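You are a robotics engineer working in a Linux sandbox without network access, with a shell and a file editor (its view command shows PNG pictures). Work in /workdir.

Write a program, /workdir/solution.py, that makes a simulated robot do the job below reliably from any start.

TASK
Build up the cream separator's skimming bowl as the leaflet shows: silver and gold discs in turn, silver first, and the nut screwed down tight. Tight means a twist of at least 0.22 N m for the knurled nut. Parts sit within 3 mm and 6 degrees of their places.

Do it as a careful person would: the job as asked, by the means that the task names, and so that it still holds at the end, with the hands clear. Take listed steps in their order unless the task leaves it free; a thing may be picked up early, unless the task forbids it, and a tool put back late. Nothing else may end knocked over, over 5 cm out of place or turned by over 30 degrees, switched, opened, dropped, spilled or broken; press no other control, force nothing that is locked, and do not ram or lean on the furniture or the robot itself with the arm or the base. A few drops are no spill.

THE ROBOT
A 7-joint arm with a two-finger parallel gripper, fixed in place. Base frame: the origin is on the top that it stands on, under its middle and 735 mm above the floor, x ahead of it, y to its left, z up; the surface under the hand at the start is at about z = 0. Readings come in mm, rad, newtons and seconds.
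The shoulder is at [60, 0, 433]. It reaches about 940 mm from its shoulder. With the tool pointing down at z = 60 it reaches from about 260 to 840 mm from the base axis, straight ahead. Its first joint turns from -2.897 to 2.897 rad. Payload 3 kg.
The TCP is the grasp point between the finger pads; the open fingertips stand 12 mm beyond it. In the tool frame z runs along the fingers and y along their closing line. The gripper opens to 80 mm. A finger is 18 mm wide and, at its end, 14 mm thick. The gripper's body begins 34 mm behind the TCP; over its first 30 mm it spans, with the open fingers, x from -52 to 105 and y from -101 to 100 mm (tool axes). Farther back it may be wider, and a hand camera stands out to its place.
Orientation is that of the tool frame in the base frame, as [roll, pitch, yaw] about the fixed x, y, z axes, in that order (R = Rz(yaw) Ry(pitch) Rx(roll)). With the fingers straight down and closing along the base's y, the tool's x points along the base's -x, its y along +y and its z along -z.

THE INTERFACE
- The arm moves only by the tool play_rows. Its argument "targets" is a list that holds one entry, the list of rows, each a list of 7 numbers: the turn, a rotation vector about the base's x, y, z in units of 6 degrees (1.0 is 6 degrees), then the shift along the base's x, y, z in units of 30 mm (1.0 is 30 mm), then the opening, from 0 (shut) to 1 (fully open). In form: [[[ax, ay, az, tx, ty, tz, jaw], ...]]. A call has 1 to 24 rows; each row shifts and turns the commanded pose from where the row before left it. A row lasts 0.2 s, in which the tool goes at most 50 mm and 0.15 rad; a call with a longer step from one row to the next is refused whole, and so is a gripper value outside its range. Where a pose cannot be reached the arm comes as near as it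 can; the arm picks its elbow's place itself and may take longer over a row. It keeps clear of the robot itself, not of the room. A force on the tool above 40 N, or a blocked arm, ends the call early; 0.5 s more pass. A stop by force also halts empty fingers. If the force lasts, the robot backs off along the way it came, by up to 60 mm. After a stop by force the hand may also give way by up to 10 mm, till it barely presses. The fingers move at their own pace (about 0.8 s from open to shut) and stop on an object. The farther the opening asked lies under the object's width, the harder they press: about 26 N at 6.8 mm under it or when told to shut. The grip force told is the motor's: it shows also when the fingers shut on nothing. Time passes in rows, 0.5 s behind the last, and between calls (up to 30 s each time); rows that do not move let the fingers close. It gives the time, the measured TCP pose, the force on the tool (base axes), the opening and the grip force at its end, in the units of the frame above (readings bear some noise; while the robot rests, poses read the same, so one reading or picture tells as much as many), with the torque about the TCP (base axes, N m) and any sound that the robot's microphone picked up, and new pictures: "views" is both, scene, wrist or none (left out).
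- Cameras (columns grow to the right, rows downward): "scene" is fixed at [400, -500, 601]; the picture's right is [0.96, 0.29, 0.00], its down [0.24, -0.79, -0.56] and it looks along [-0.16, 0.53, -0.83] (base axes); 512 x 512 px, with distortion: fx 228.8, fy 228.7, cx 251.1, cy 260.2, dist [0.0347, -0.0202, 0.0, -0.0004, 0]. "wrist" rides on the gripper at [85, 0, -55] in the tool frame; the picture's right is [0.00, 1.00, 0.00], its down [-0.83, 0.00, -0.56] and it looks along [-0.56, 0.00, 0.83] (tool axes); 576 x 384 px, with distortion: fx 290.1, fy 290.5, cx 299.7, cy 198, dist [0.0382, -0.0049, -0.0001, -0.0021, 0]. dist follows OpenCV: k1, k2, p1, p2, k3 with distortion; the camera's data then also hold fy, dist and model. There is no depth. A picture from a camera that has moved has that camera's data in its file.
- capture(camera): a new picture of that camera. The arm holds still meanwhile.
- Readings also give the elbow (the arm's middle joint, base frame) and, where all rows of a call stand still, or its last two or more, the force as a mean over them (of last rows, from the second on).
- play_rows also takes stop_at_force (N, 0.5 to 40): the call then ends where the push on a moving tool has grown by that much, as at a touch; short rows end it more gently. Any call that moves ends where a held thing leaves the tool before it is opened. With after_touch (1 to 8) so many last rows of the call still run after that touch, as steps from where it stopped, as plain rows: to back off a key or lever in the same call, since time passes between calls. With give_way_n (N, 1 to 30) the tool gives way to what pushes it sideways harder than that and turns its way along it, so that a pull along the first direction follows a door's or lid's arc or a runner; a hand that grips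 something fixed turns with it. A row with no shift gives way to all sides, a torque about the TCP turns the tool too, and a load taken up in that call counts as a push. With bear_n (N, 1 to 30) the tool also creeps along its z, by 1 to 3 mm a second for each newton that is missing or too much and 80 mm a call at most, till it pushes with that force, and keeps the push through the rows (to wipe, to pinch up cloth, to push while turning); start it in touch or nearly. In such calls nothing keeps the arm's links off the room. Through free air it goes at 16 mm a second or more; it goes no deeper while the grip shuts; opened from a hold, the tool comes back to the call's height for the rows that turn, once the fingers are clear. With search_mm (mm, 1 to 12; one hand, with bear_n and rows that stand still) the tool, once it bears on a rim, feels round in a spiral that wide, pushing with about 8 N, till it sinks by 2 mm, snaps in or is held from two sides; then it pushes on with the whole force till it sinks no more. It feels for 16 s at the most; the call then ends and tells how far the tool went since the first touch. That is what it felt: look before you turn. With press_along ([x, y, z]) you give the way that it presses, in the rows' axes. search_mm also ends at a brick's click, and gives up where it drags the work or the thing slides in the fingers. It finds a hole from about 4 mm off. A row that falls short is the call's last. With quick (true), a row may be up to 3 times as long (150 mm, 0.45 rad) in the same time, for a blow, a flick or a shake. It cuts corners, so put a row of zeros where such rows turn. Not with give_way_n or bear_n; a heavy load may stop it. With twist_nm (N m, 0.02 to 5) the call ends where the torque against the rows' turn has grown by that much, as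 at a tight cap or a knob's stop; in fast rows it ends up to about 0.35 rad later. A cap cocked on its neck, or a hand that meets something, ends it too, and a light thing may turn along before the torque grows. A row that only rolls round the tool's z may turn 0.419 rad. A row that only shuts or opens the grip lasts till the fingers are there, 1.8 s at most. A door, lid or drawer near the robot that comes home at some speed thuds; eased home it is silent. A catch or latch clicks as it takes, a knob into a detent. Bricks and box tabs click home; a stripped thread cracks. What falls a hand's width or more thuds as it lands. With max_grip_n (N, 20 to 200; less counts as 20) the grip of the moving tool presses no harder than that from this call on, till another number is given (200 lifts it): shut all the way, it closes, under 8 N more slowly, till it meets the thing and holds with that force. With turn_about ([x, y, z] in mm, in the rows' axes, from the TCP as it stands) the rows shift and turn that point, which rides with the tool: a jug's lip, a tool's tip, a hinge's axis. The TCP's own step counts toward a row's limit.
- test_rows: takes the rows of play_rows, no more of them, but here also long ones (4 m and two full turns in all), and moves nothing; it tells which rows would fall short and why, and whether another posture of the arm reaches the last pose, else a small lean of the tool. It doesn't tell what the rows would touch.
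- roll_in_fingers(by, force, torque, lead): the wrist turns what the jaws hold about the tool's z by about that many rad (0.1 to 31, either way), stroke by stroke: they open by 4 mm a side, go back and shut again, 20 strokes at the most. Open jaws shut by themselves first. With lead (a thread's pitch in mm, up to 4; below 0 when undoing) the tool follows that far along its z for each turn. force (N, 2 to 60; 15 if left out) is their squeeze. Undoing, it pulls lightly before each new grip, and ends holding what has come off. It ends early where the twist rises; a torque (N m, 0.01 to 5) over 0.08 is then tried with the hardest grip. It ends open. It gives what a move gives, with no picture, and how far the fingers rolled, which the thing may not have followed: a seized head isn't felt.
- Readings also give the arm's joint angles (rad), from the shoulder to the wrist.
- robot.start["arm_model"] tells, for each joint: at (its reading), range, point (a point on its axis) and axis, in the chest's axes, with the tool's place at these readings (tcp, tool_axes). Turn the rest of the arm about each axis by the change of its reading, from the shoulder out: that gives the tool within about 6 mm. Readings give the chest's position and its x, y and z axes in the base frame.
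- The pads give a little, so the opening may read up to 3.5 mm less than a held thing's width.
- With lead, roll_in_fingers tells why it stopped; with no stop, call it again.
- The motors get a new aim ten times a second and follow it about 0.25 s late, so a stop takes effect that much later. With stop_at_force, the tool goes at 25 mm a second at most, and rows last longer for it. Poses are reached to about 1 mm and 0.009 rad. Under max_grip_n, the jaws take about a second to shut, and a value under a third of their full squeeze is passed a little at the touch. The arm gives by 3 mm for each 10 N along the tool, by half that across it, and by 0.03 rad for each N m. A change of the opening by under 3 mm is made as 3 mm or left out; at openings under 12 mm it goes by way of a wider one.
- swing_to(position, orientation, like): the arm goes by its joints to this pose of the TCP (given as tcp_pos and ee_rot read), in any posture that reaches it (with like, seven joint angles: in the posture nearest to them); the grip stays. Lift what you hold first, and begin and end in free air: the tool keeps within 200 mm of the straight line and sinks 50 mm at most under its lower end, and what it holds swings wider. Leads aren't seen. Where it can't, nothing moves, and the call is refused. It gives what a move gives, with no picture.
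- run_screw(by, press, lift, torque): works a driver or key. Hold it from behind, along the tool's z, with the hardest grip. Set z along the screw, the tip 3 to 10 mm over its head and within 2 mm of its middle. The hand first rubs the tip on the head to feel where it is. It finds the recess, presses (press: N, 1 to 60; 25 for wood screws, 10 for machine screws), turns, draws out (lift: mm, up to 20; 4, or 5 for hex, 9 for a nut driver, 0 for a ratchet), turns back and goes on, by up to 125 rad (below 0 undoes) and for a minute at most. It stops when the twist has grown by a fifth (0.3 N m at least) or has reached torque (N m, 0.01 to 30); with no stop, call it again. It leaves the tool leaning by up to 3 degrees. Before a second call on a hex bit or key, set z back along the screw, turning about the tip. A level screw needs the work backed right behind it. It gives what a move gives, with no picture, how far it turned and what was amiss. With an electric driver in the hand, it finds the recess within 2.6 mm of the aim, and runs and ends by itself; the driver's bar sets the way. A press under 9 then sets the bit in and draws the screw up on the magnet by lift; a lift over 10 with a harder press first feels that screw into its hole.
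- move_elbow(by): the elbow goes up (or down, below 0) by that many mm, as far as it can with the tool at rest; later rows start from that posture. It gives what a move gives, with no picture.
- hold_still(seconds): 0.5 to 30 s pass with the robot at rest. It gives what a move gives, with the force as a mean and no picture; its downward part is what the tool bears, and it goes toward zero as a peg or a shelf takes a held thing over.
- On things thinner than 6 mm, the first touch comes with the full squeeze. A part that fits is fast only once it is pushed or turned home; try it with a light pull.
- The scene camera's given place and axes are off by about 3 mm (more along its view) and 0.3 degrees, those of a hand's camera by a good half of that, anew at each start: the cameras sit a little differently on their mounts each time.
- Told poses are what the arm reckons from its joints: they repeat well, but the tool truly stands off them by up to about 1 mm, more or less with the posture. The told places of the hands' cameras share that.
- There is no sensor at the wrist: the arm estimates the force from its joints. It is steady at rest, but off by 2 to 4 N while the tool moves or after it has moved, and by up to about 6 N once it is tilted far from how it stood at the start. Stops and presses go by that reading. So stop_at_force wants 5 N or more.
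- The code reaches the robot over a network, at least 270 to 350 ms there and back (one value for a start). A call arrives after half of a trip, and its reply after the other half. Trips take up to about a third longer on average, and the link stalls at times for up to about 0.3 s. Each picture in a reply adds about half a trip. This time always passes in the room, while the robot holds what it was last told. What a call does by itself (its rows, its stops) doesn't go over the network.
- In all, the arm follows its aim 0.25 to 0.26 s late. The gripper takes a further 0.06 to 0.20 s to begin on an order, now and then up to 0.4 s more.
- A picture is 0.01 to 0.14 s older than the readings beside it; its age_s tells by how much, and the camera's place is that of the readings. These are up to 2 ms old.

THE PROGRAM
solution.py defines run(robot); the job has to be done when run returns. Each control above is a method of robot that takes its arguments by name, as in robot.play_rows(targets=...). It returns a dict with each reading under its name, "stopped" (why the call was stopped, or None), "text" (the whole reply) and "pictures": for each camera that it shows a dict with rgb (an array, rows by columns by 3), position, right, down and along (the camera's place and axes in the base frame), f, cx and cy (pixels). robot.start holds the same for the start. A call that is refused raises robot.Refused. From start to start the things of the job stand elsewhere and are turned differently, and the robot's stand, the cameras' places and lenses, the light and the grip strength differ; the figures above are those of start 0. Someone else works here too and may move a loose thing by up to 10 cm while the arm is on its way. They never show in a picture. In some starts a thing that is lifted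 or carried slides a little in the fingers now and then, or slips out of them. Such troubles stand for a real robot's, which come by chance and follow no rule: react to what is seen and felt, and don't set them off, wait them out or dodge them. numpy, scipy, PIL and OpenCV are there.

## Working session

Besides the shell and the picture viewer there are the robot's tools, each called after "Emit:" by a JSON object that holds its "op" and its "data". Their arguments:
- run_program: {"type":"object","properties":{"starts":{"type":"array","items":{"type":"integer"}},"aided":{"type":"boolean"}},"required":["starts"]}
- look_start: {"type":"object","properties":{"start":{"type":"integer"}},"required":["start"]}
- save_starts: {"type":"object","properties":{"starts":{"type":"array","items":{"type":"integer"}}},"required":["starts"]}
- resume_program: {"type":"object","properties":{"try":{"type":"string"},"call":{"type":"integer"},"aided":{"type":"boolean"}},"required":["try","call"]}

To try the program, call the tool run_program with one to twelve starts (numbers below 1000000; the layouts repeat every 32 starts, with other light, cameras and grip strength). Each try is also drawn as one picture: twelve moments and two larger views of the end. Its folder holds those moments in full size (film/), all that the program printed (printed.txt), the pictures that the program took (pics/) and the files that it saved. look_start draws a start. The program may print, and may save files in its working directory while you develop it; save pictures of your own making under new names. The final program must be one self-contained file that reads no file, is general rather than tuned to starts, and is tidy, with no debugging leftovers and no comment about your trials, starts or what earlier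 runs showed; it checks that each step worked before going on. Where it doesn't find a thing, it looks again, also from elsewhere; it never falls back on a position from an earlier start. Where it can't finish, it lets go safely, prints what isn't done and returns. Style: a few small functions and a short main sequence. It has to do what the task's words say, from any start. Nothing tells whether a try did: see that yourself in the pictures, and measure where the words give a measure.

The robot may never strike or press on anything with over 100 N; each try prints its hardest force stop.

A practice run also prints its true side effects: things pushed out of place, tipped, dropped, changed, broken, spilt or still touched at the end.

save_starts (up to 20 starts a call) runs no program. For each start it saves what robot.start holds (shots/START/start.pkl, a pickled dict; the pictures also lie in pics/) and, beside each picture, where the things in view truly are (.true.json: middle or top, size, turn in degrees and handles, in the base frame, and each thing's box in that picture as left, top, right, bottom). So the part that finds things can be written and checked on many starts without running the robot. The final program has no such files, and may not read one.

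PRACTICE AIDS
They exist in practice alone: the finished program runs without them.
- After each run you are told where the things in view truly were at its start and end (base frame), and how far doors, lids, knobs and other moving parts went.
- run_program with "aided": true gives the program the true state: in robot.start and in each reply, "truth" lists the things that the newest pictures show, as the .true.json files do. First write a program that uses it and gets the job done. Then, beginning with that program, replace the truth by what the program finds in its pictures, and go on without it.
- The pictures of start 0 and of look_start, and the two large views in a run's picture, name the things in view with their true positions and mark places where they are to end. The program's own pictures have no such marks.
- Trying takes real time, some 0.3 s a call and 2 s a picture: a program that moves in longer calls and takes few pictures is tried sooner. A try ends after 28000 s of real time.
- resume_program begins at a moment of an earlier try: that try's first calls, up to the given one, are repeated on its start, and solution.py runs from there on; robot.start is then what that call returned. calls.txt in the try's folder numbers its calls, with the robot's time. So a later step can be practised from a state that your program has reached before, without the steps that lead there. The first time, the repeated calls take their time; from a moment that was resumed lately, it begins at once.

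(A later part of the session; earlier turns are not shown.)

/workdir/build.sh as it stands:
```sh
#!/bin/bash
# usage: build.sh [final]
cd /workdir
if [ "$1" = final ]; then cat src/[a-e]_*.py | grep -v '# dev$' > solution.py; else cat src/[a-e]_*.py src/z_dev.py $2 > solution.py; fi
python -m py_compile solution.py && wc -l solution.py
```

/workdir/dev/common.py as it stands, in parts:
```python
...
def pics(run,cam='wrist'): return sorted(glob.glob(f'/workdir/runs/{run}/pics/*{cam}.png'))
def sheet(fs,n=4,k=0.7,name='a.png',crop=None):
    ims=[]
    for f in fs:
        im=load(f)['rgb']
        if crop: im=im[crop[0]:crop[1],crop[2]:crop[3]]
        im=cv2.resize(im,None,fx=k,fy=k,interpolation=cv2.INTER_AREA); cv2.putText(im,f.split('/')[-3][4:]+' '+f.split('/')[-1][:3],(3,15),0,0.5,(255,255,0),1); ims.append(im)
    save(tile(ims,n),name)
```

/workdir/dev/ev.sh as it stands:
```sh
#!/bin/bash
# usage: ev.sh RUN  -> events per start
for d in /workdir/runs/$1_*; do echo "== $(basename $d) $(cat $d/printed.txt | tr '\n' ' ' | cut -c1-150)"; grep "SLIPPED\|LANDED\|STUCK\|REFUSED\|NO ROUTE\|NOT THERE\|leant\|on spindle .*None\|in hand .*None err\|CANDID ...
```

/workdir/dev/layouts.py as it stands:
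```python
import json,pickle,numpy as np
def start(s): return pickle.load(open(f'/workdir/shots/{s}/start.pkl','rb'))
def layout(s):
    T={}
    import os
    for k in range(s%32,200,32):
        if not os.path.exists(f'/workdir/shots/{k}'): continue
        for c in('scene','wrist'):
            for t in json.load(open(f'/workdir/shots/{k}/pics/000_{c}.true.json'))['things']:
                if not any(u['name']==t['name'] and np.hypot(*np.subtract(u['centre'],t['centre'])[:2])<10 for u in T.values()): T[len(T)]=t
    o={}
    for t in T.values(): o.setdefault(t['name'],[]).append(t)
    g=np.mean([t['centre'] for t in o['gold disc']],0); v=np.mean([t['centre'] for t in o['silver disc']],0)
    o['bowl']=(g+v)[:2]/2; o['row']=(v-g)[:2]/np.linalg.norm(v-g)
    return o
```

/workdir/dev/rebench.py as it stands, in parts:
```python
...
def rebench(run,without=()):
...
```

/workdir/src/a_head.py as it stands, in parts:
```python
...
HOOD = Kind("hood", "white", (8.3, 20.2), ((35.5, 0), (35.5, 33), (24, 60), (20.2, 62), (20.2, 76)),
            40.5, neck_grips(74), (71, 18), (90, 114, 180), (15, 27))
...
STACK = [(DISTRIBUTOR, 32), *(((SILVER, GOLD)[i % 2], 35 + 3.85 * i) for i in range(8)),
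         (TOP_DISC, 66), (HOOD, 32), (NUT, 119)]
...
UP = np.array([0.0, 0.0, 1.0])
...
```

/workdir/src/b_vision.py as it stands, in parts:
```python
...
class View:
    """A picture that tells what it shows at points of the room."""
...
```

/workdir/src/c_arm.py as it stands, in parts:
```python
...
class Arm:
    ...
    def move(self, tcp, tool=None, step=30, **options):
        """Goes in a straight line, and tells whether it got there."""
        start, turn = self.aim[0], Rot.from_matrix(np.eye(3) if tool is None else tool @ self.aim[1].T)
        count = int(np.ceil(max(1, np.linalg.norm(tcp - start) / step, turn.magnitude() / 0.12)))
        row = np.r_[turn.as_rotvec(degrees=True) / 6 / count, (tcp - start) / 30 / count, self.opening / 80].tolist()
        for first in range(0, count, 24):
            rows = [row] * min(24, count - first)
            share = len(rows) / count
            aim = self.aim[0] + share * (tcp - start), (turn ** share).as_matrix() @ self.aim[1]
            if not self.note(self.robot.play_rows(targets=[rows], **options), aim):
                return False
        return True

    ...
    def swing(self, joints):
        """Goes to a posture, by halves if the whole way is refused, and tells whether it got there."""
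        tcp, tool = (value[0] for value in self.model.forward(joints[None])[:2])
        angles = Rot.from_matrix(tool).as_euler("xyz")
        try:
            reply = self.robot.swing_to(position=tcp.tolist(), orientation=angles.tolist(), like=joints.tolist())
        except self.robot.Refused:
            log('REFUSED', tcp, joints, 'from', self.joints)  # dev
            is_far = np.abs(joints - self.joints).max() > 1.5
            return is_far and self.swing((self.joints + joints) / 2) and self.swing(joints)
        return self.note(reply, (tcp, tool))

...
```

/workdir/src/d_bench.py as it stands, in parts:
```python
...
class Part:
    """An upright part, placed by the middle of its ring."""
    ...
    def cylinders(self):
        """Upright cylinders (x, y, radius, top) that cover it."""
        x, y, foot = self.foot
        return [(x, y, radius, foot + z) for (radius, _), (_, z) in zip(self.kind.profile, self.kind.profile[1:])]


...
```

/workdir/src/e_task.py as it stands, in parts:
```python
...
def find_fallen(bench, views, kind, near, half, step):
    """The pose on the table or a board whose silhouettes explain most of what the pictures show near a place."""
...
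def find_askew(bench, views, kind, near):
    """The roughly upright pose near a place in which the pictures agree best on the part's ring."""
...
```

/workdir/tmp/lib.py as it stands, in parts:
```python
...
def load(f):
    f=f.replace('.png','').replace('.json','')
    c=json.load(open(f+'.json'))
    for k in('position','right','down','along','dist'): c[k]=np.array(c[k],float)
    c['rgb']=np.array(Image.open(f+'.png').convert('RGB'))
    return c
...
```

View /workdir/runs/050_start2019/film.png

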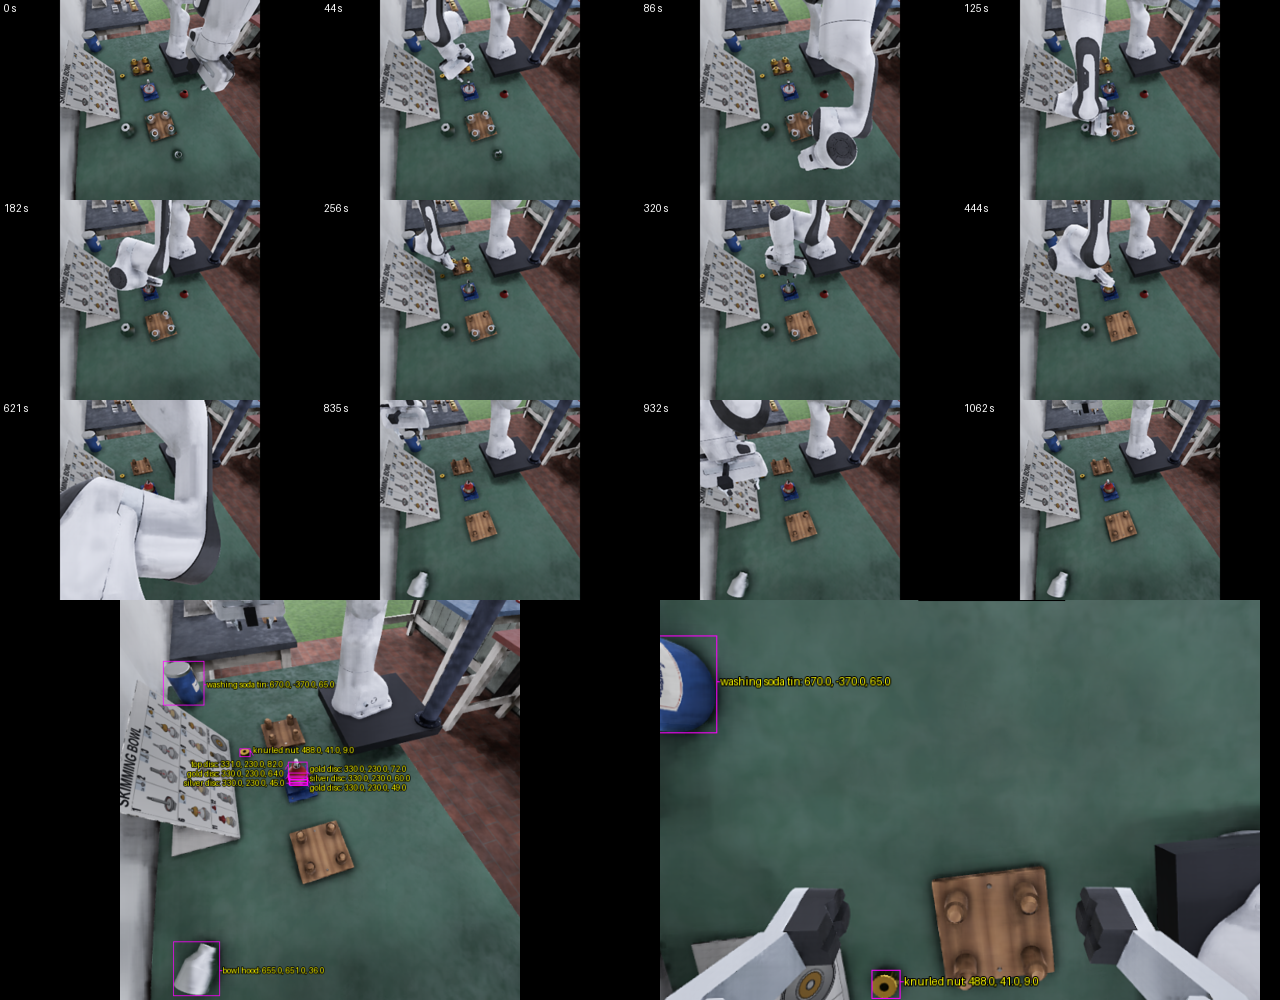

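```bash
cd /workdir && sed -n '228,300p' runs/050_start2019/calls.txt | tr '\n' ';' | sed 's/play_rows/p/g; s/swing_to/S/g'; echo; ls runs/050_start2019/pics | grep png | sed -n '70,130p' | tr '\n' ' '; cat dev/common.py
```

```text
228 484.6 s p;229 486.6 s p;230 489.3 s S;231 490.4 s p;232 495.2 s p;233 497.3 s p;234 498.3 s p;235 500.5 s p;236 501.5 s p;237 503.9 s p;238 505.5 s p;239 506.6 s p;240 507.6 s p;241 510.0 s S;242 511.1 s p;243 516.3 s S;244 517.4 s p;245 518.8 s S;246 519.9 s p;247 526.1 s S;248 527.2 s p;249 544.7 s p;250 547.4 s S;251 551.8 s p;252 553.9 s p;253 555.3 s p;254 556.8 s p;255 559.0 s p;256 566.3 s S;257 567.3 s p;258 571.2 s S;259 572.3 s p;260 576.1 s S;261 577.2 s p;262 589.5 s p;263 593.1 s S;264 597.6 s p;265 599.6 s p;266 601.4 s p;267 603.3 s p;268 605.0 s p;269 606.6 s p;270 610.9 s S;271 612.0 s p;272 613.5 s S;273 614.5 s p;274 620.6 s S;275 621.6 s p;276 635.5 s p;277 641.2 s S;278 642.2 s p;279 649.6 s S;280 650.7 s p;281 654.4 s S;282 655.4 s p;283 659.5 s S;284 660.7 s p;285 682.0 s S;286 683.1 s p;287 688.3 s S;288 690.3 s S;289 691.4 s p;290 696.8 s S;291 698.6 s p;292 704.2 s S;293 705.3 s p;294 710.8 s S;295 713.2 s S;296 715.6 s S;297 716.6 s p;298 720.7 s S;299 721.8 s p;300 724.5 s S;
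254_wrist.png 259_wrist.png 263_wrist.png 267_wrist.png 270_wrist.png 274_wrist.png 276_wrist.png 280_wrist.png 282_wrist.png 284_wrist.png 286_wrist.png 289_wrist.png 299_wrist.png 301_wrist.png 303_wrist.png 314_wrist.png 316_wrist.png 319_wrist.png 322_wrist.png 324_wrist.png 327_wrist.png 329_wrist.png 331_wrist.png 335_wrist.png 337_wrist.png 339_wrist.png 343_wrist.png 345_wrist.png 347_wrist.png 351_wrist.png 353_wrist.png 355_wrist.png 357_wrist.png 359_wrist.png 362_wrist.png 366_wrist.png 369_wrist.png 371_wrist.png 373_wrist.png 376_wrist.png 378_wrist.png 380_wrist.png 382_wrist.png 384_wrist.png 389_wrist.png 391_wrist.png 393_wrist.png 395_wrist.png 397_wrist.png 400_wrist.png 402_wrist.png 406_wrist.png 410_wrist.png 412_wrist.png 414_wrist.png 417_wrist.png 419_wrist.png 421_wrist.png 423_wrist.png 425_wrist.png 427_wrist.png import sys,glob,json,time; sys.path.insert(0,'/workdir/tmp'); sys.path.insert(0,'/workdir/dev')
from lib import load,project,save,tile,rect
exec(''.join(open(f).read() for f in sorted(glob.glob('/workdir/src/[a-e]_*.py'))))
def log(*a): pass
log_reply=log_stock=log
np.set_printoptions(precision=2,suppress=True,linewidth=200)
def pics(run,cam='wrist'): return sorted(glob.glob(f'/workdir/runs/{run}/pics/*{cam}.png'))
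def sheet(fs,n=4,k=0.7,name='a.png',crop=None):
    ims=[]
    for f in fs:
        im=load(f)['rgb']
        if crop: im=im[crop[0]:crop[1],crop[2]:crop[3]]
        im=cv2.resize(im,None,fx=k,fy=k,interpolation=cv2.INTER_AREA); cv2.putText(im,f.split('/')[-3][4:]+' '+f.split('/')[-1][:3],(3,15),0,0.5,(255,255,0),1); ims.append(im)
    save(tile(ims,n),name)
```

```bash
cd /workdir/dev && python - <<'EOF'
from common import *
fs=[f for f in pics('050_start2019') if 267<=int(f.split('/')[-1][:3])<=339]
sheet(fs[:24],n=5,k=0.5)
EOF
```

```text
(no output)
```

View /workdir/tmp/a.png

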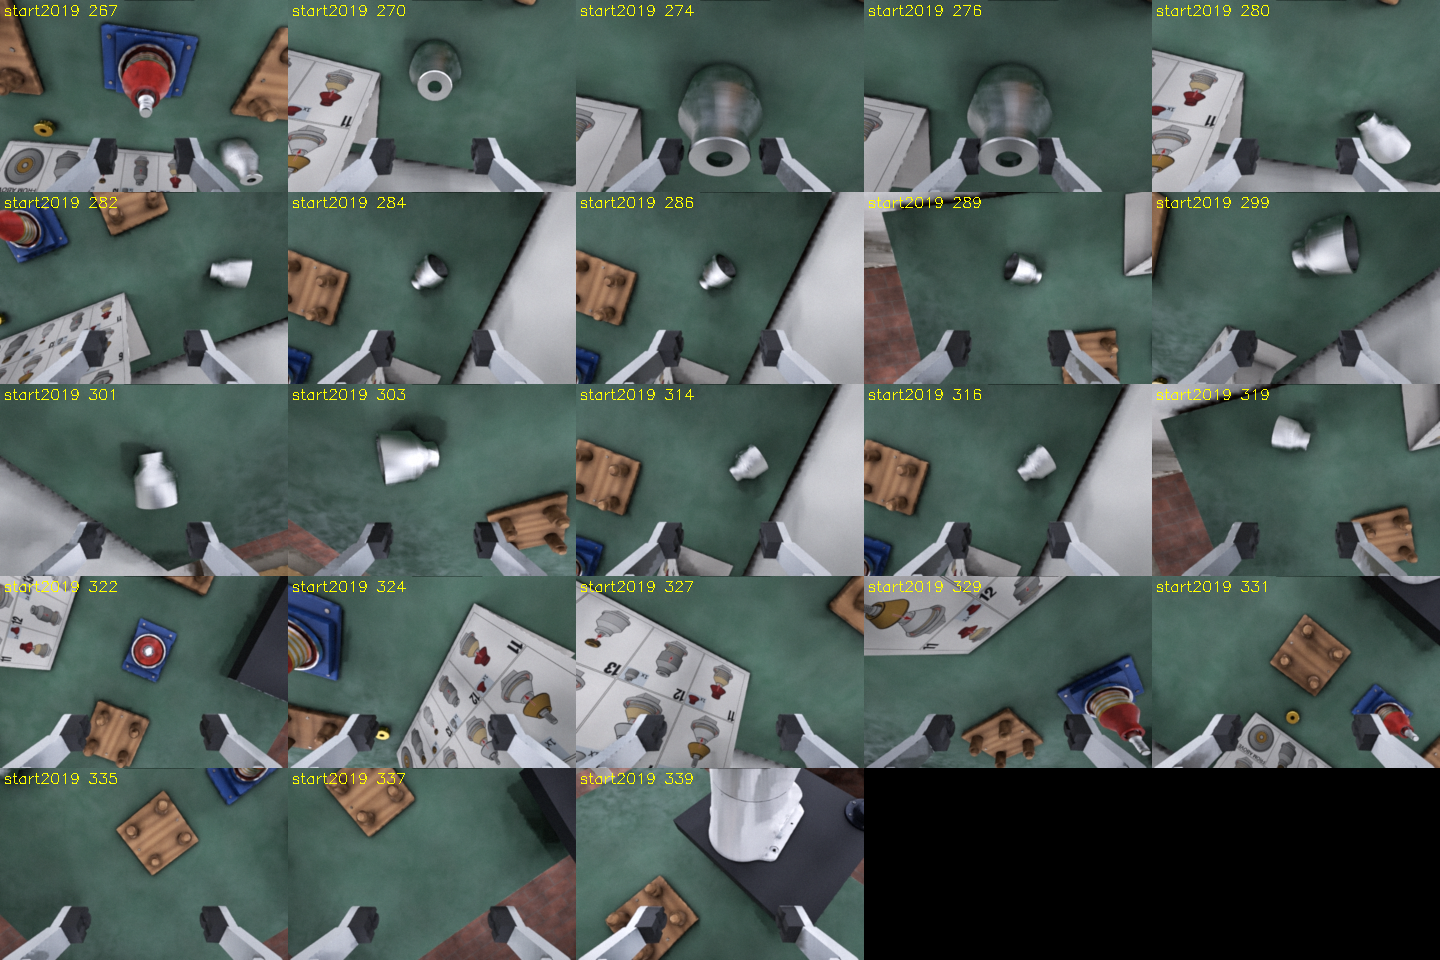

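```bash
cd /workdir && ./build.sh dev && cat dev/mk_res.py dev/x_res.py | head -70
```

```text
1153 solution.py
# usage: mk_res.py N_DONE:LOGRUN ...  -> x_res.py: goes on with the next part from a resumed moment
exec(open('/workdir/dev/rebench.py').read())
L=lambda a: np.array(a).tolist(); out={}
for a in sys.argv[1:]:
    n,run=a.split(':'); b=rebench(run,without=[k for k,_ in STACK]); s=start(int(run.split('start')[1])%32)
    out[run]=dict(n=int(n),model={k:L(v) for k,v in s['arm_model'].items()},chest=L(s['chest position']),me=L(b.arm.mount_error),posts=L(b.posts),turn=float(b.turn),bowl=L(b.bowl),leaflet=L(b.leaflet),solids=[L(x) for x in b.solids],boards=[L(x) for x in b.boards])
open('/workdir/dev/x_res.py','w').write(f'''

CASES = {out}
def run(robot):
    reply = robot.start
    print('resumed after:', reply['stopped'])
    c = min(CASES.values(), key=lambda c: apart(reply['tcp_pos'], np.array(c['bowl'])))
    robot.start = dict(reply, arm_model=c['model']); robot.start["chest position"] = c['chest']
    arm = Arm(robot); arm.opening = arm.width; arm.mount_error = np.array(c['me'])
    bench = Bench.__new__(Bench)
    bench.arm, bench.parts, bench.todo, bench.dead_ends, bench.misses = arm, [], STACK[c['n']:], [], []
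    bench.posts, bench.turn, bench.bowl, bench.leaflet = [tuple(p) for p in c['posts']], c['turn'], np.array(c['bowl']), np.array(c['leaflet'])
    bench.solids, bench.boards = [np.array(a) for a in c['solids']], [np.array(a) for a in c['boards']]
    for kind, seat in STACK[:c['n']]: bench.posts += Part(kind, bench.bowl + (seat + kind.height) * UP).cylinders()
    arm.grip(70); arm.rise_to(250)
    for a, k in ((0, 0), (-250, 0), (250, 0), (0, 150), (0, -150)):
        if view := bench.look_at(bench.bowl + a * direction(bench.turn) + k * direction(bench.turn + 90)): take_stock(bench, view)
    try:
        build_in(bench, *bench.todo[0]); print("done")
    except Trouble as e:
        print(e)
    withdraw(arm)
''')


CASES = {'043_start210': {'n': 8, 'model': {'at': [0.35325, -0.0672, 0.04014, 2.62637, 0.00471, 0.58242, 0.38991], 'range': [[-2.86234, 2.86234], [-1.72788, 1.72788], [-2.86234, 2.86234], [0.10472, 3.03687], [-2.86234, 2.86234], [-0.57596, 3.12414], [-3.64774, 2.07694]], 'point': [[60.0, 0.0, 0.0], [60.0, 0.0, 0.0], [40.1, -7.3, 315.3], [116.1, 24.2, 320.9], [375.1, 130.9, 45.6], [375.1, 130.9, 45.6], [456.5, 164.3, -61.4]], 'axis': [[0.0, 0.0, 1.0], [-0.346, 0.9382, 0.0], [-0.063, -0.0232, 0.9977], [-0.3832, 0.9236, -0.0027], [0.5089, 0.2087, -0.8351], [-0.3796, 0.9251, -0.0001], [0.0, -0.0001, -1.0]], 'slides': [False, False, False, False, False, False, False], 'tcp': [456.5, 164.3, -161.4], 'tool_axes': [[-1.0, 0.0004, 0.0], [0.0004, 1.0, -0.0001], [0.0, -0.0001, -1.0]]}, 'chest': [-0.2, -0.0, 433.1], 'me': [1.89, 1.46, 0.41, -0.0027925268031909274, 0.0008726646259971648, 0.003665191429188092], 'posts': [[59.8, 0.0, 80.0, 520.0], [-170.0, 172.0, 30.0, 1200.0], [234.66, 123.51, 10.0, 47.0], [234.66, 123.51, 14.5, 36.0], [325.17, 123.2, 10.0, 47.0], [325.17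, 123.2, 14.5, 36.0], [325.07, 32.7, 10.0, 47.0], [325.07, 32.7, 14.5, 36.0], [234.45, 535.22, 10.0, 47.0], [234.45, 535.22, 14.5, 36.0], [324.94, 535.15, 10.0, 47.0], [324.94, 535.15, 14.5, 36.0], [325.14, 623.18, 10.0, 47.0], [325.14, 623.18, 14.5, 36.0], [234.96, 623.18, 10.0, 47.0], [234.96, 623.18, 14.5, 36.0], [233.7, 34.02, 10.0, 47.0], [233.7, 34.02, 14.5, 36.0]], 'turn': 90.09, 'bowl': [279.58, 328.82, 0.0], 'leaflet': [[-0.04762946174398202, 0.9988650731575204, 0.0, 462.5447299608353], [0.04762946174398234, -0.9988650731575204, 0.0, -38.54472996083507], [-0.9988650731575204, -0.0476294617439824, 0.0, -492.0139803576941], [0.9988650731575204, 0.047629461743982277, 0.0, 688.0139803576941], [0.0, 0.0, 1.0, 268.0], [-0.0, -0.0, -1.0, 0.0], [-0.8889899151101931, -0.042390220952144335, 0.45, -439.67244251834774]], 'solids': [[[-1.0, -0.0, 0.0, -711.77]], [[1.0, 0.0, 0.0, 146.0], [-1.0, 1.2246467991473532e-16, 0.0, 206.0], [6.123233995736766e-17, 1.0, 0.0, 217.0], [-1.8369701987210297e-16, -1.0, 0.0, 133.0], [0.0, 0.0, 1.0, 100.0], [-0.0, -0.0, -1.0, -65.0]], [[-0.0015707956808309418, 0.9999987662997035, 0.0, 389.39778277734865], [0.0015707956808314854, -0.9999987662997035, 0.0, -257.3977827773485], [-0.9999987662997035, -0.0015707956808311027, 0.0, -231.77833947039795], [0.9999987662997035, 0.0015707956808314243, 0.0, 331.77833947039807], [0.0, 0.0, 1.0, 22.0], [-0.0, -0.0, -1.0, 0.0]], [[-0.0015707956808309418, 0.9999987662997035, 0.0, 149.39778277734865], [0.0015707956808314854, -0.9999987662997035, 0.0, 2.602217222651504], [-0.9999987662997035, -0.0015707956808311027, 0.0, -205.7783394703979], [0.9999987662997035, 0.0015707956808314243, 0.0, 357.77833947039795], [0.0, 0.0, 1.0, 7.0], [-0.0, -0.0, -1.0, 1.0]], [[-0.0015707956808309418, 0.9999987662997035, 0.0, 649.3977827773487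], [0.0015707956808314854, -0.9999987662997035, 0.0, -497.3977827773484], [-0.9999987662997035, -0.0015707956808311027, 0.0, -205.77833947039795], [0.9999987662997035, 0.0015707956808314243, 0.0, 357.7783394703981], [0.0, 0.0, 1.0, 7.0], [-0.0, -0.0, -1.0, 1.0]], [[-0.0015707956808309418, 0.9999987662997035, 0.0, -237.16691409956076], [0.0015707956808314854, -0.9999987662997035, 0.0, 397.1669140995611], [-0.9999987662997035, -0.0015707956808311027, 0.0, -560.7725861025593], [0.9999987662997035, 0.0015707956808314243, 0.0, 720.7725861025592], [0.0, 0.0, 1.0, 140.0], [-0.0, -0.0, -1.0, 0.0]]], 'boards': [[[-0.0015707956808309418, 0.9999987662997035, 0.0, 149.39778277734865], [0.0015707956808314854, -0.9999987662997035, 0.0, 2.602217222651504], [-0.9999987662997035, -0.0015707956808311027, 0.0, -205.7783394703979], [0.9999987662997035, 0.0015707956808314243, 0.0, 357.77833947039795], [0.0, 0.0, 1.0, 7.0], [-0.0, -0.0, -1.0, 1.0]], [[-0.0015707956808309418, 0.9999987662997035, 0.0, 649.3977827773487], [0.0015707956808314854, -0.9999987662997035, 0.0, -497.3977827773484], [-0.9999987662997035, -0.0015707956808311027, 0.0, -205.77833947039795], [0.9999987662997035, 0.0015707956808314243, 0.0, 357.7783394703981], [0.0, 0.0, 1.0, 7.0], [-0.0, -0.0, -1.0, 1.0]]]}}
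def run(robot):
    reply = robot.start
    print('resumed after:', reply['stopped'])
    c = min(CASES.values(), key=lambda c: apart(reply['tcp_pos'], np.array(c['bowl'])))
    robot.start = dict(reply, arm_model=c['model']); robot.start["chest position"] = c['chest']
    arm = Arm(robot); arm.opening = arm.width; arm.mount_error = np.array(c['me'])
    bench = Bench.__new__(Bench)
    bench.arm, bench.parts, bench.todo, bench.dead_ends, bench.misses = arm, [], STACK[c['n']:], [], []
    bench.posts, bench.turn, bench.bowl, bench.leaflet = [tuple(p) for p in c['posts']], c['turn'], np.array(c['bowl']), np.array(c['leaflet'])
    bench.solids, bench.boards = [np.array(a) for a in c['solids']], [np.array(a) for a in c['boards']]
    for kind, seat in STACK[:c['n']]: bench.posts += Part(kind, bench.bowl + (seat + kind.height) * UP).cylinders()
    arm.grip(70); arm.rise_to(250)
    for a, k in ((0, 0), (-250, 0), (250, 0), (0, 150), (0, -150)):
        if view := bench.look_at(bench.bowl + a * direction(bench.turn) + k * direction(bench.turn + 90)): take_stock(bench, view)
    try:
        build_in(bench, *bench.todo[0]); print("done")
    except Trouble as e:
        print(e)
    withdraw(arm)
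```

Emit:
{"op": "run_program", "data": {"starts": [2019], "aided": true}}

```text
start 2019: the program ran to its end; ended at 748 s after 288 calls; force stops 0; side effects: none; picture: runs/051_start2019/film.png
truly, at the start (base frame, mm): milk distributor middle [294.0, 653.0, 32.0], turned 2.0 degrees; silver disc middle [285.0, 525.0, 36.0], turned -90.0 degrees; silver disc middle [375.0, 525.0, 36.0], turned -90.0 degrees; silver disc middle [285.0, 435.0, 36.0], turned -90.0 degrees; silver disc middle [375.0, 435.0, 36.0], turned -90.0 degrees; gold disc middle [285.0, 25.0, 36.0], turned -90.0 degrees; gold disc middle [375.0, 25.0, 36.0], turned -90.0 degrees; gold disc middle [285.0, -65.0, 36.0], turned -90.0 degrees; gold disc middle [375.0, -65.0, 36.0], turned -90.0 degrees; top disc middle [107.0, 322.0, 16.0], turned -44.0 degrees; bowl hood middle [511.0, 458.0, 38.0], turned -169.0 degrees; knurled nut middle [488.0, 41.0, 9.0], turned -68.0 degrees; bowl bottom middle [330.0, 230.0, 66.0], turned -90.0 degrees
truly, at the end (base frame, mm): bowl hood middle [330.0, 230.0, 70.0], turned -177.0 degrees; knurled nut middle [330.0, 230.0, 117.0], turned -49.0 degrees; bowl bottom middle [330.0, 230.0, 66.0], turned -91.0 degrees; skimming bowl leaflet middle [641.0, 162.0, 133.0], turned -91.0 degrees
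The bowl is built up and its nut is tight.
end t 747.7
```

```bash
cd /workdir && dev/ev.sh 051 200; python dev/mk_res.py 10:051_start2019 && ./build.sh dev dev/x_res.py && sed -n '236,256p' runs/050_start2019/calls.txt | tr '\n' ';'; python - <<'EOF'
import json,glob
for f in sorted(glob.glob('/workdir/runs/050_start2019/pics/*wrist*.json'))[73:86]:
    d=json.load(open(f)); print(f.split('/')[-1], {k:d[k] for k in d if k in('position','t','age_s')})
EOF
```

```text
== 051_start2019 The bowl is built up and its nut is tight. end t 747.7 
184 in hand [0.0 0.0 0.0] None err ([1.1 0.38 0.71] 0)
267 in hand [0.0 0.0 0.0] None err ([1.54 0.41 0.5] 0)
458 NOT THERE None
463 LANDED (((192.00 372.00 16.00) 0 (0.00 33.00)))
1175 solution.py
236 501.5 s play_rows;237 503.9 s play_rows;238 505.5 s play_rows;239 506.6 s play_rows;240 507.6 s play_rows;241 510.0 s swing_to;242 511.1 s play_rows;243 516.3 s swing_to;244 517.4 s play_rows;245 518.8 s swing_to;246 519.9 s play_rows;247 526.1 s swing_to;248 527.2 s play_rows;249 544.7 s play_rows;250 547.4 s swing_to;251 551.8 s play_rows;252 553.9 s play_rows;253 555.3 s play_rows;254 556.8 s play_rows;255 559.0 s play_rows;256 566.3 s swing_to;274_wrist.json {'position': [430.4, 437.8, 130.2], 'age_s': 0.035}
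276_wrist.json {'position': [430.5, 438.0, 130.2], 'age_s': 0.024}
280_wrist.json {'position': [430.5, 437.5, 225.0], 'age_s': 0.031}
282_wrist.json {'position': [512.2, 459.4, 386.2], 'age_s': 0.024}
284_wrist.json {'position': [609.7, 658.6, 386.1], 'age_s': 0.039}
286_wrist.json {'position': [609.7, 658.6, 386.1], 'age_s': 0.049}
289_wrist.json {'position': [609.9, 659.3, 385.7], 'age_s': 0.056}
299_wrist.json {'position': [529.4, 665.5, 225.2], 'age_s': 0.029}
301_wrist.json {'position': [530.0, 531.0, 225.8], 'age_s': 0.049}
303_wrist.json {'position': [659.5, 565.4, 225.4], 'age_s': 0.027}
314_wrist.json {'position': [602.5, 646.5, 386.0], 'age_s': 0.051}
316_wrist.json {'position': [602.4, 646.8, 386.0], 'age_s': 0.041}
319_wrist.json {'position': [602.8, 646.7, 385.8], 'age_s': 0.025}
```

```bash
cd /workdir && cat > dev/x_peek.py <<'EOF'


def run(robot):
    def show(tag, r):
        print(tag, r['tcp_pos'], np.round(r['ee_rot'], 2), r['contact_force'], r['grip_width'], r['stopped'],
              [(t['centre'], t['tilt'], t.get('turn')) for t in r.get('truth') or [] if 'hood' in t['name']])
    show('start', robot.start)
    w = robot.start['grip_width'] / 80
    show('look', robot.play_rows(targets=[[[0] * 6 + [min(w, 1)]]], views='both'))
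    show('shut', robot.play_rows(targets=[[[0] * 7]], views='both'))
    show('wait', robot.play_rows(targets=[[[0] * 7] * 10], views='both'))
    show('open', robot.play_rows(targets=[[[0] * 6 + [1]]], views='both'))
    show('wait', robot.play_rows(targets=[[[0] * 6 + [1]] * 20], views='both'))
EOF
./build.sh dev dev/x_peek.py
```

```text
1166 solution.py
```

Emit:
{"op": "resume_program", "data": {"try": "050_start2019", "call": 252, "aided": true}}

```text
start 2019: the program ran to its end; ended at 568 s after 5 calls; force stops 0; side effects: none; picture: runs/052_start2019/film.png
truly, at the start (base frame, mm): milk distributor middle [294.0, 653.0, 32.0], turned 2.0 degrees; silver disc middle [285.0, 525.0, 36.0], turned -90.0 degrees; silver disc middle [375.0, 525.0, 36.0], turned -90.0 degrees; silver disc middle [285.0, 435.0, 36.0], turned -90.0 degrees; silver disc middle [375.0, 435.0, 36.0], turned -90.0 degrees; gold disc middle [285.0, 25.0, 36.0], turned -90.0 degrees; gold disc middle [375.0, 25.0, 36.0], turned -90.0 degrees; gold disc middle [285.0, -65.0, 36.0], turned -90.0 degrees; gold disc middle [375.0, -65.0, 36.0], turned -90.0 degrees; top disc middle [107.0, 322.0, 16.0], turned -44.0 degrees; bowl hood middle [511.0, 458.0, 38.0], turned -169.0 degrees; knurled nut middle [488.0, 41.0, 9.0], turned -68.0 degrees; bowl bottom middle [330.0, 230.0, 66.0], turned -90.0 degrees
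truly, at the end (base frame, mm): bowl hood middle [594.0, 632.0, 34.0], turned 134.0 degrees; knurled nut middle [488.0, 41.0, 9.0], turned -68.0 degrees; skimming bowl leaflet middle [641.0, 162.0, 133.0], turned -91.0 degrees
start [581.6, 597.8, 81.4] [-3.14 -0.18  0.52] [-0.4, -0.6, 0.6] 58.7 None [([594.0, 632.0, 34.0], 115, None)]
look [581.5, 597.6, 81.1] [-3.14 -0.18  0.52] [-0.4, -0.7, 0.4] 58.7 None [([594.0, 632.0, 34.0], 115, None)]
shut [581.5, 597.6, 81.2] [-3.14 -0.18  0.52] [-0.5, -0.8, 0.4] 0.0 None [([594.0, 632.0, 34.0], 115, None)]
wait [581.5, 597.6, 81.2] [-3.14 -0.18  0.52] [-0.5, -0.6, 0.4] 0.0 None [([594.0, 632.0, 34.0], 115, None)]
open [581.5, 597.6, 81.1] [-3.14 -0.18  0.52] [-0.5, -0.5, 0.5] 79.9 None [([594.0, 632.0, 34.0], 115, None)]
wait [581.5, 597.6, 81.1] [-3.14 -0.18  0.52] [-0.5, -0.6, 0.4] 79.9 None [([594.0, 632.0, 34.0], 115, None)]
```

```bash
cd /workdir/dev && cat rebench.py | head -40; cat > t_2019.py <<'EOF'
exec(open('/workdir/dev/rebench.py').read())
b=rebench('051_start2019',without=[k for k,_ in STACK])
for k,s in STACK[:10]: b.posts+=Part(k,b.bowl+(s+k.height)*UP).cylinders()
V=lambda n: View(load(f'/workdir/runs/050_start2019/pics/{n}_wrist.png'),b.arm.mount_error)
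print('cand',find_fallen(b,[V(282)],HOOD,V(282).position,360,4))
for ns in ((284,286,289),(299,301,303),(314,316,319)):
    vs=[V(n) for n in ns]; place=np.array([594,632,34.])
    f=find_fallen(b,vs,HOOD,find_fallen(b,vs,HOOD,place,140,3).middle,90,1); a=find_askew(b,vs,HOOD,place)
    print(ns,f.middle,f.lean,f.heading,round(f.fit,2),'| askew',a.middle,a.lean,a.heading,round(a.fit,2))
EOF
python t_2019.py 2>&1 | cut -c1-100,400-700 | tail -5
```

```text
exec(open('/workdir/dev/look.py').read().split("if __name__")[0].replace('from common import *',"exec(open('/workdir/dev/common.py').read())"))
from layouts import start
class Rb: pass
def nums(s): return np.array(re.findall(r'-?\d+\.?\d*',s),float)
def rebench(run,without=()):
    r=Rb(); r.start=start(int(run.split('start')[1])%32); arm=Arm(r); L=open(f'/workdir/runs/{run}/log.txt').read()
    fx=re.findall(r'fixtures (.*)',L)[-1]; n=nums(fx); g=globals(); keep={k:g[k] for k in('find_row','find_leaflet','find_wall','find_tin')}
    g['find_row']=lambda v:((n[0],n[1],n[3]),1); g['find_leaflet']=lambda *a:(tuple(n[4:7]),1); g['find_wall']=lambda *a:450; g['find_tin']=lambda *a:(n[11:14] if len(n)>12 else None)
    b=Bench(arm,[],list(STACK)); g.update(keep); b.solids[0]=n[7:11][None]
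    b.bowl[:2]=nums(re.search(r'calibrated \d+ \[(.*?)\]',L).group(1))[:2]; arm.mount_error=mount(run)
    K={k.name[:4]:k for k,_ in STACK}
    for name,xy in re.findall(r'\((\w+) +\[(.*?)\]\)',re.search(r'stock (.*)',L).group(1)):
        k=K[name.ljust(4)] if name.ljust(4) in K else K[name]; p=Part(k,np.r_[nums(xy),26*(k in DISCS)+k.height])
        if k in DISCS: b.posts+=[(*p.top[:2],10,47),(*p.top[:2],14.5,36)]
        if k not in without: b.parts.append(p)
    return b
cand Fallen(kind=Kind(name='hood', colour='white', ring=(8.3, 20.2), profile=((35.5, 0), (35.5, 33),077196222))
(284, 286, 289) [602.   649.    42.04] 114 244 0.6 | askew [577.55 596.   107.8 ] 48 60 0.42
(299, 301, 303) [604.   649.    42.04] 114 240 0.69 | askew [566.74 631.71  88.04] 48 120 0.24
(314, 316, 319) [668.  668.   35.5] 90 236 0.82 | askew [644.   640.37 112.2 ] 48 270 0.35
```

Emit:
{"op": "resume_program", "data": {"try": "050_start2019", "call": 265, "aided": true}}

```text
start 2019: the program ran to its end; ended at 614 s after 5 calls; force stops 0; side effects: none; picture: runs/053_start2019/film.png
truly, at the start (base frame, mm): milk distributor middle [294.0, 653.0, 32.0], turned 2.0 degrees; silver disc middle [285.0, 525.0, 36.0], turned -90.0 degrees; silver disc middle [375.0, 525.0, 36.0], turned -90.0 degrees; silver disc middle [285.0, 435.0, 36.0], turned -90.0 degrees; silver disc middle [375.0, 435.0, 36.0], turned -90.0 degrees; gold disc middle [285.0, 25.0, 36.0], turned -90.0 degrees; gold disc middle [375.0, 25.0, 36.0], turned -90.0 degrees; gold disc middle [285.0, -65.0, 36.0], turned -90.0 degrees; gold disc middle [375.0, -65.0, 36.0], turned -90.0 degrees; top disc middle [107.0, 322.0, 16.0], turned -44.0 degrees; bowl hood middle [511.0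, 458.0, 38.0], turned -169.0 degrees; knurled nut middle [488.0, 41.0, 9.0], turned -68.0 degrees; bowl bottom middle [330.0, 230.0, 66.0], turned -90.0 degrees
truly, at the end (base frame, mm): bowl hood middle [595.0, 632.0, 34.0], turned 135.0 degrees; knurled nut middle [488.0, 41.0, 9.0], turned -68.0 degrees
start [602.0, 646.2, 50.2] [-3.14  0.52 -2.02] [-1.4, 0.4, -0.1] 79.9 None [([594.0, 632.0, 34.0], 115, None)]
look [602.0, 646.2, 50.2] [-3.14  0.52 -2.02] [-1.1, 0.2, 0.2] 79.9 None [([594.0, 632.0, 34.0], 115, None)]
shut [601.7, 646.3, 50.2] [ 3.14  0.52 -2.02] [-1.6, 0.1, 0.1] 69.3 None [([594.0, 633.0, 34.0], 114, None)]
wait [601.8, 646.3, 50.2] [ 3.14  0.52 -2.02] [-1.7, 0.1, 0.0] 69.3 None [([594.0, 633.0, 34.0], 114, None)]
open [601.8, 646.3, 50.2] [ 3.14  0.52 -2.02] [-1.3, 0.5, 0.2] 79.9 None [([595.0, 632.0, 34.0], 115, None)]
wait [601.7, 646.3, 50.2] [ 3.14  0.52 -2.02] [-1.2, 0.4, 0.1] 79.9 None [([595.0, 632.0, 34.0], 115, None)]
```

```bash
cd /workdir && cat > dev/x_peek.py <<'EOF'


def run(robot):
    def show(tag, r):
        print(tag, r['tcp_pos'], r['contact_force'], r['grip_width'], r['finger_force'], r['stopped'],
              [(t['centre'], t['tilt']) for t in r.get('truth') or [] if 'hood' in t['name']])
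    show('shut', robot.play_rows(targets=[[[0] * 7]], views='both'))
    show('lift', robot.play_rows(targets=[[[0, 0, 0, 0, 0, 95 / 7 / 30, 0]] * 7], views='both'))
    show('wait', robot.play_rows(targets=[[[0] * 7] * 15], views='both'))
EOF
./build.sh dev dev/x_peek.py
```

```text
1162 solution.py
```

Emit:
{"op": "resume_program", "data": {"try": "050_start2019", "call": 265, "aided": true}}

```text
start 2019: the program ran to its end; ended at 609 s after 3 calls; force stops 0; side effects: porch sep hood is still touched; picture: runs/054_start2019/film.png
truly, at the start (base frame, mm): milk distributor middle [294.0, 653.0, 32.0], turned 2.0 degrees; silver disc middle [285.0, 525.0, 36.0], turned -90.0 degrees; silver disc middle [375.0, 525.0, 36.0], turned -90.0 degrees; silver disc middle [285.0, 435.0, 36.0], turned -90.0 degrees; silver disc middle [375.0, 435.0, 36.0], turned -90.0 degrees; gold disc middle [285.0, 25.0, 36.0], turned -90.0 degrees; gold disc middle [375.0, 25.0, 36.0], turned -90.0 degrees; gold disc middle [285.0, -65.0, 36.0], turned -90.0 degrees; gold disc middle [375.0, -65.0, 36.0], turned -90.0 degrees; top disc middle [107.0, 322.0, 16.0], turned -44.0 degrees; bowl hood middle [511.0, 458.0, 38.0], turned -169.0 degrees; knurled nut middle [488.0, 41.0, 9.0], turned -68.0 degrees; bowl bottom middle [330.0, 230.0, 66.0], turned -90.0 degrees
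truly, at the end (base frame, mm): bowl hood middle [595.0, 633.0, 128.0], turned 135.0 degrees; knurled nut middle [488.0, 41.0, 9.0], turned -68.0 degrees
shut [601.8, 646.4, 50.2] [-1.9, 0.0, 0.2] 69.3 32.0 None [([594.0, 633.0, 34.0], 114)]
lift [601.9, 646.3, 145.2] [-0.6, -0.4, -3.4] 69.2 30.7 None [([595.0, 633.0, 128.0], 116)]
wait [601.9, 646.4, 144.9] [-0.8, -0.3, -3.1] 69.2 31.1 None [([595.0, 633.0, 128.0], 116)]
```

```bash
cd /workdir && ./build.sh final && md5sum solution.py keep/final2.py
```

```text
1095 solution.py
379a85aa25d7e686ff98d11370aacebb  solution.py
379a85aa25d7e686ff98d11370aacebb  keep/final2.py
```

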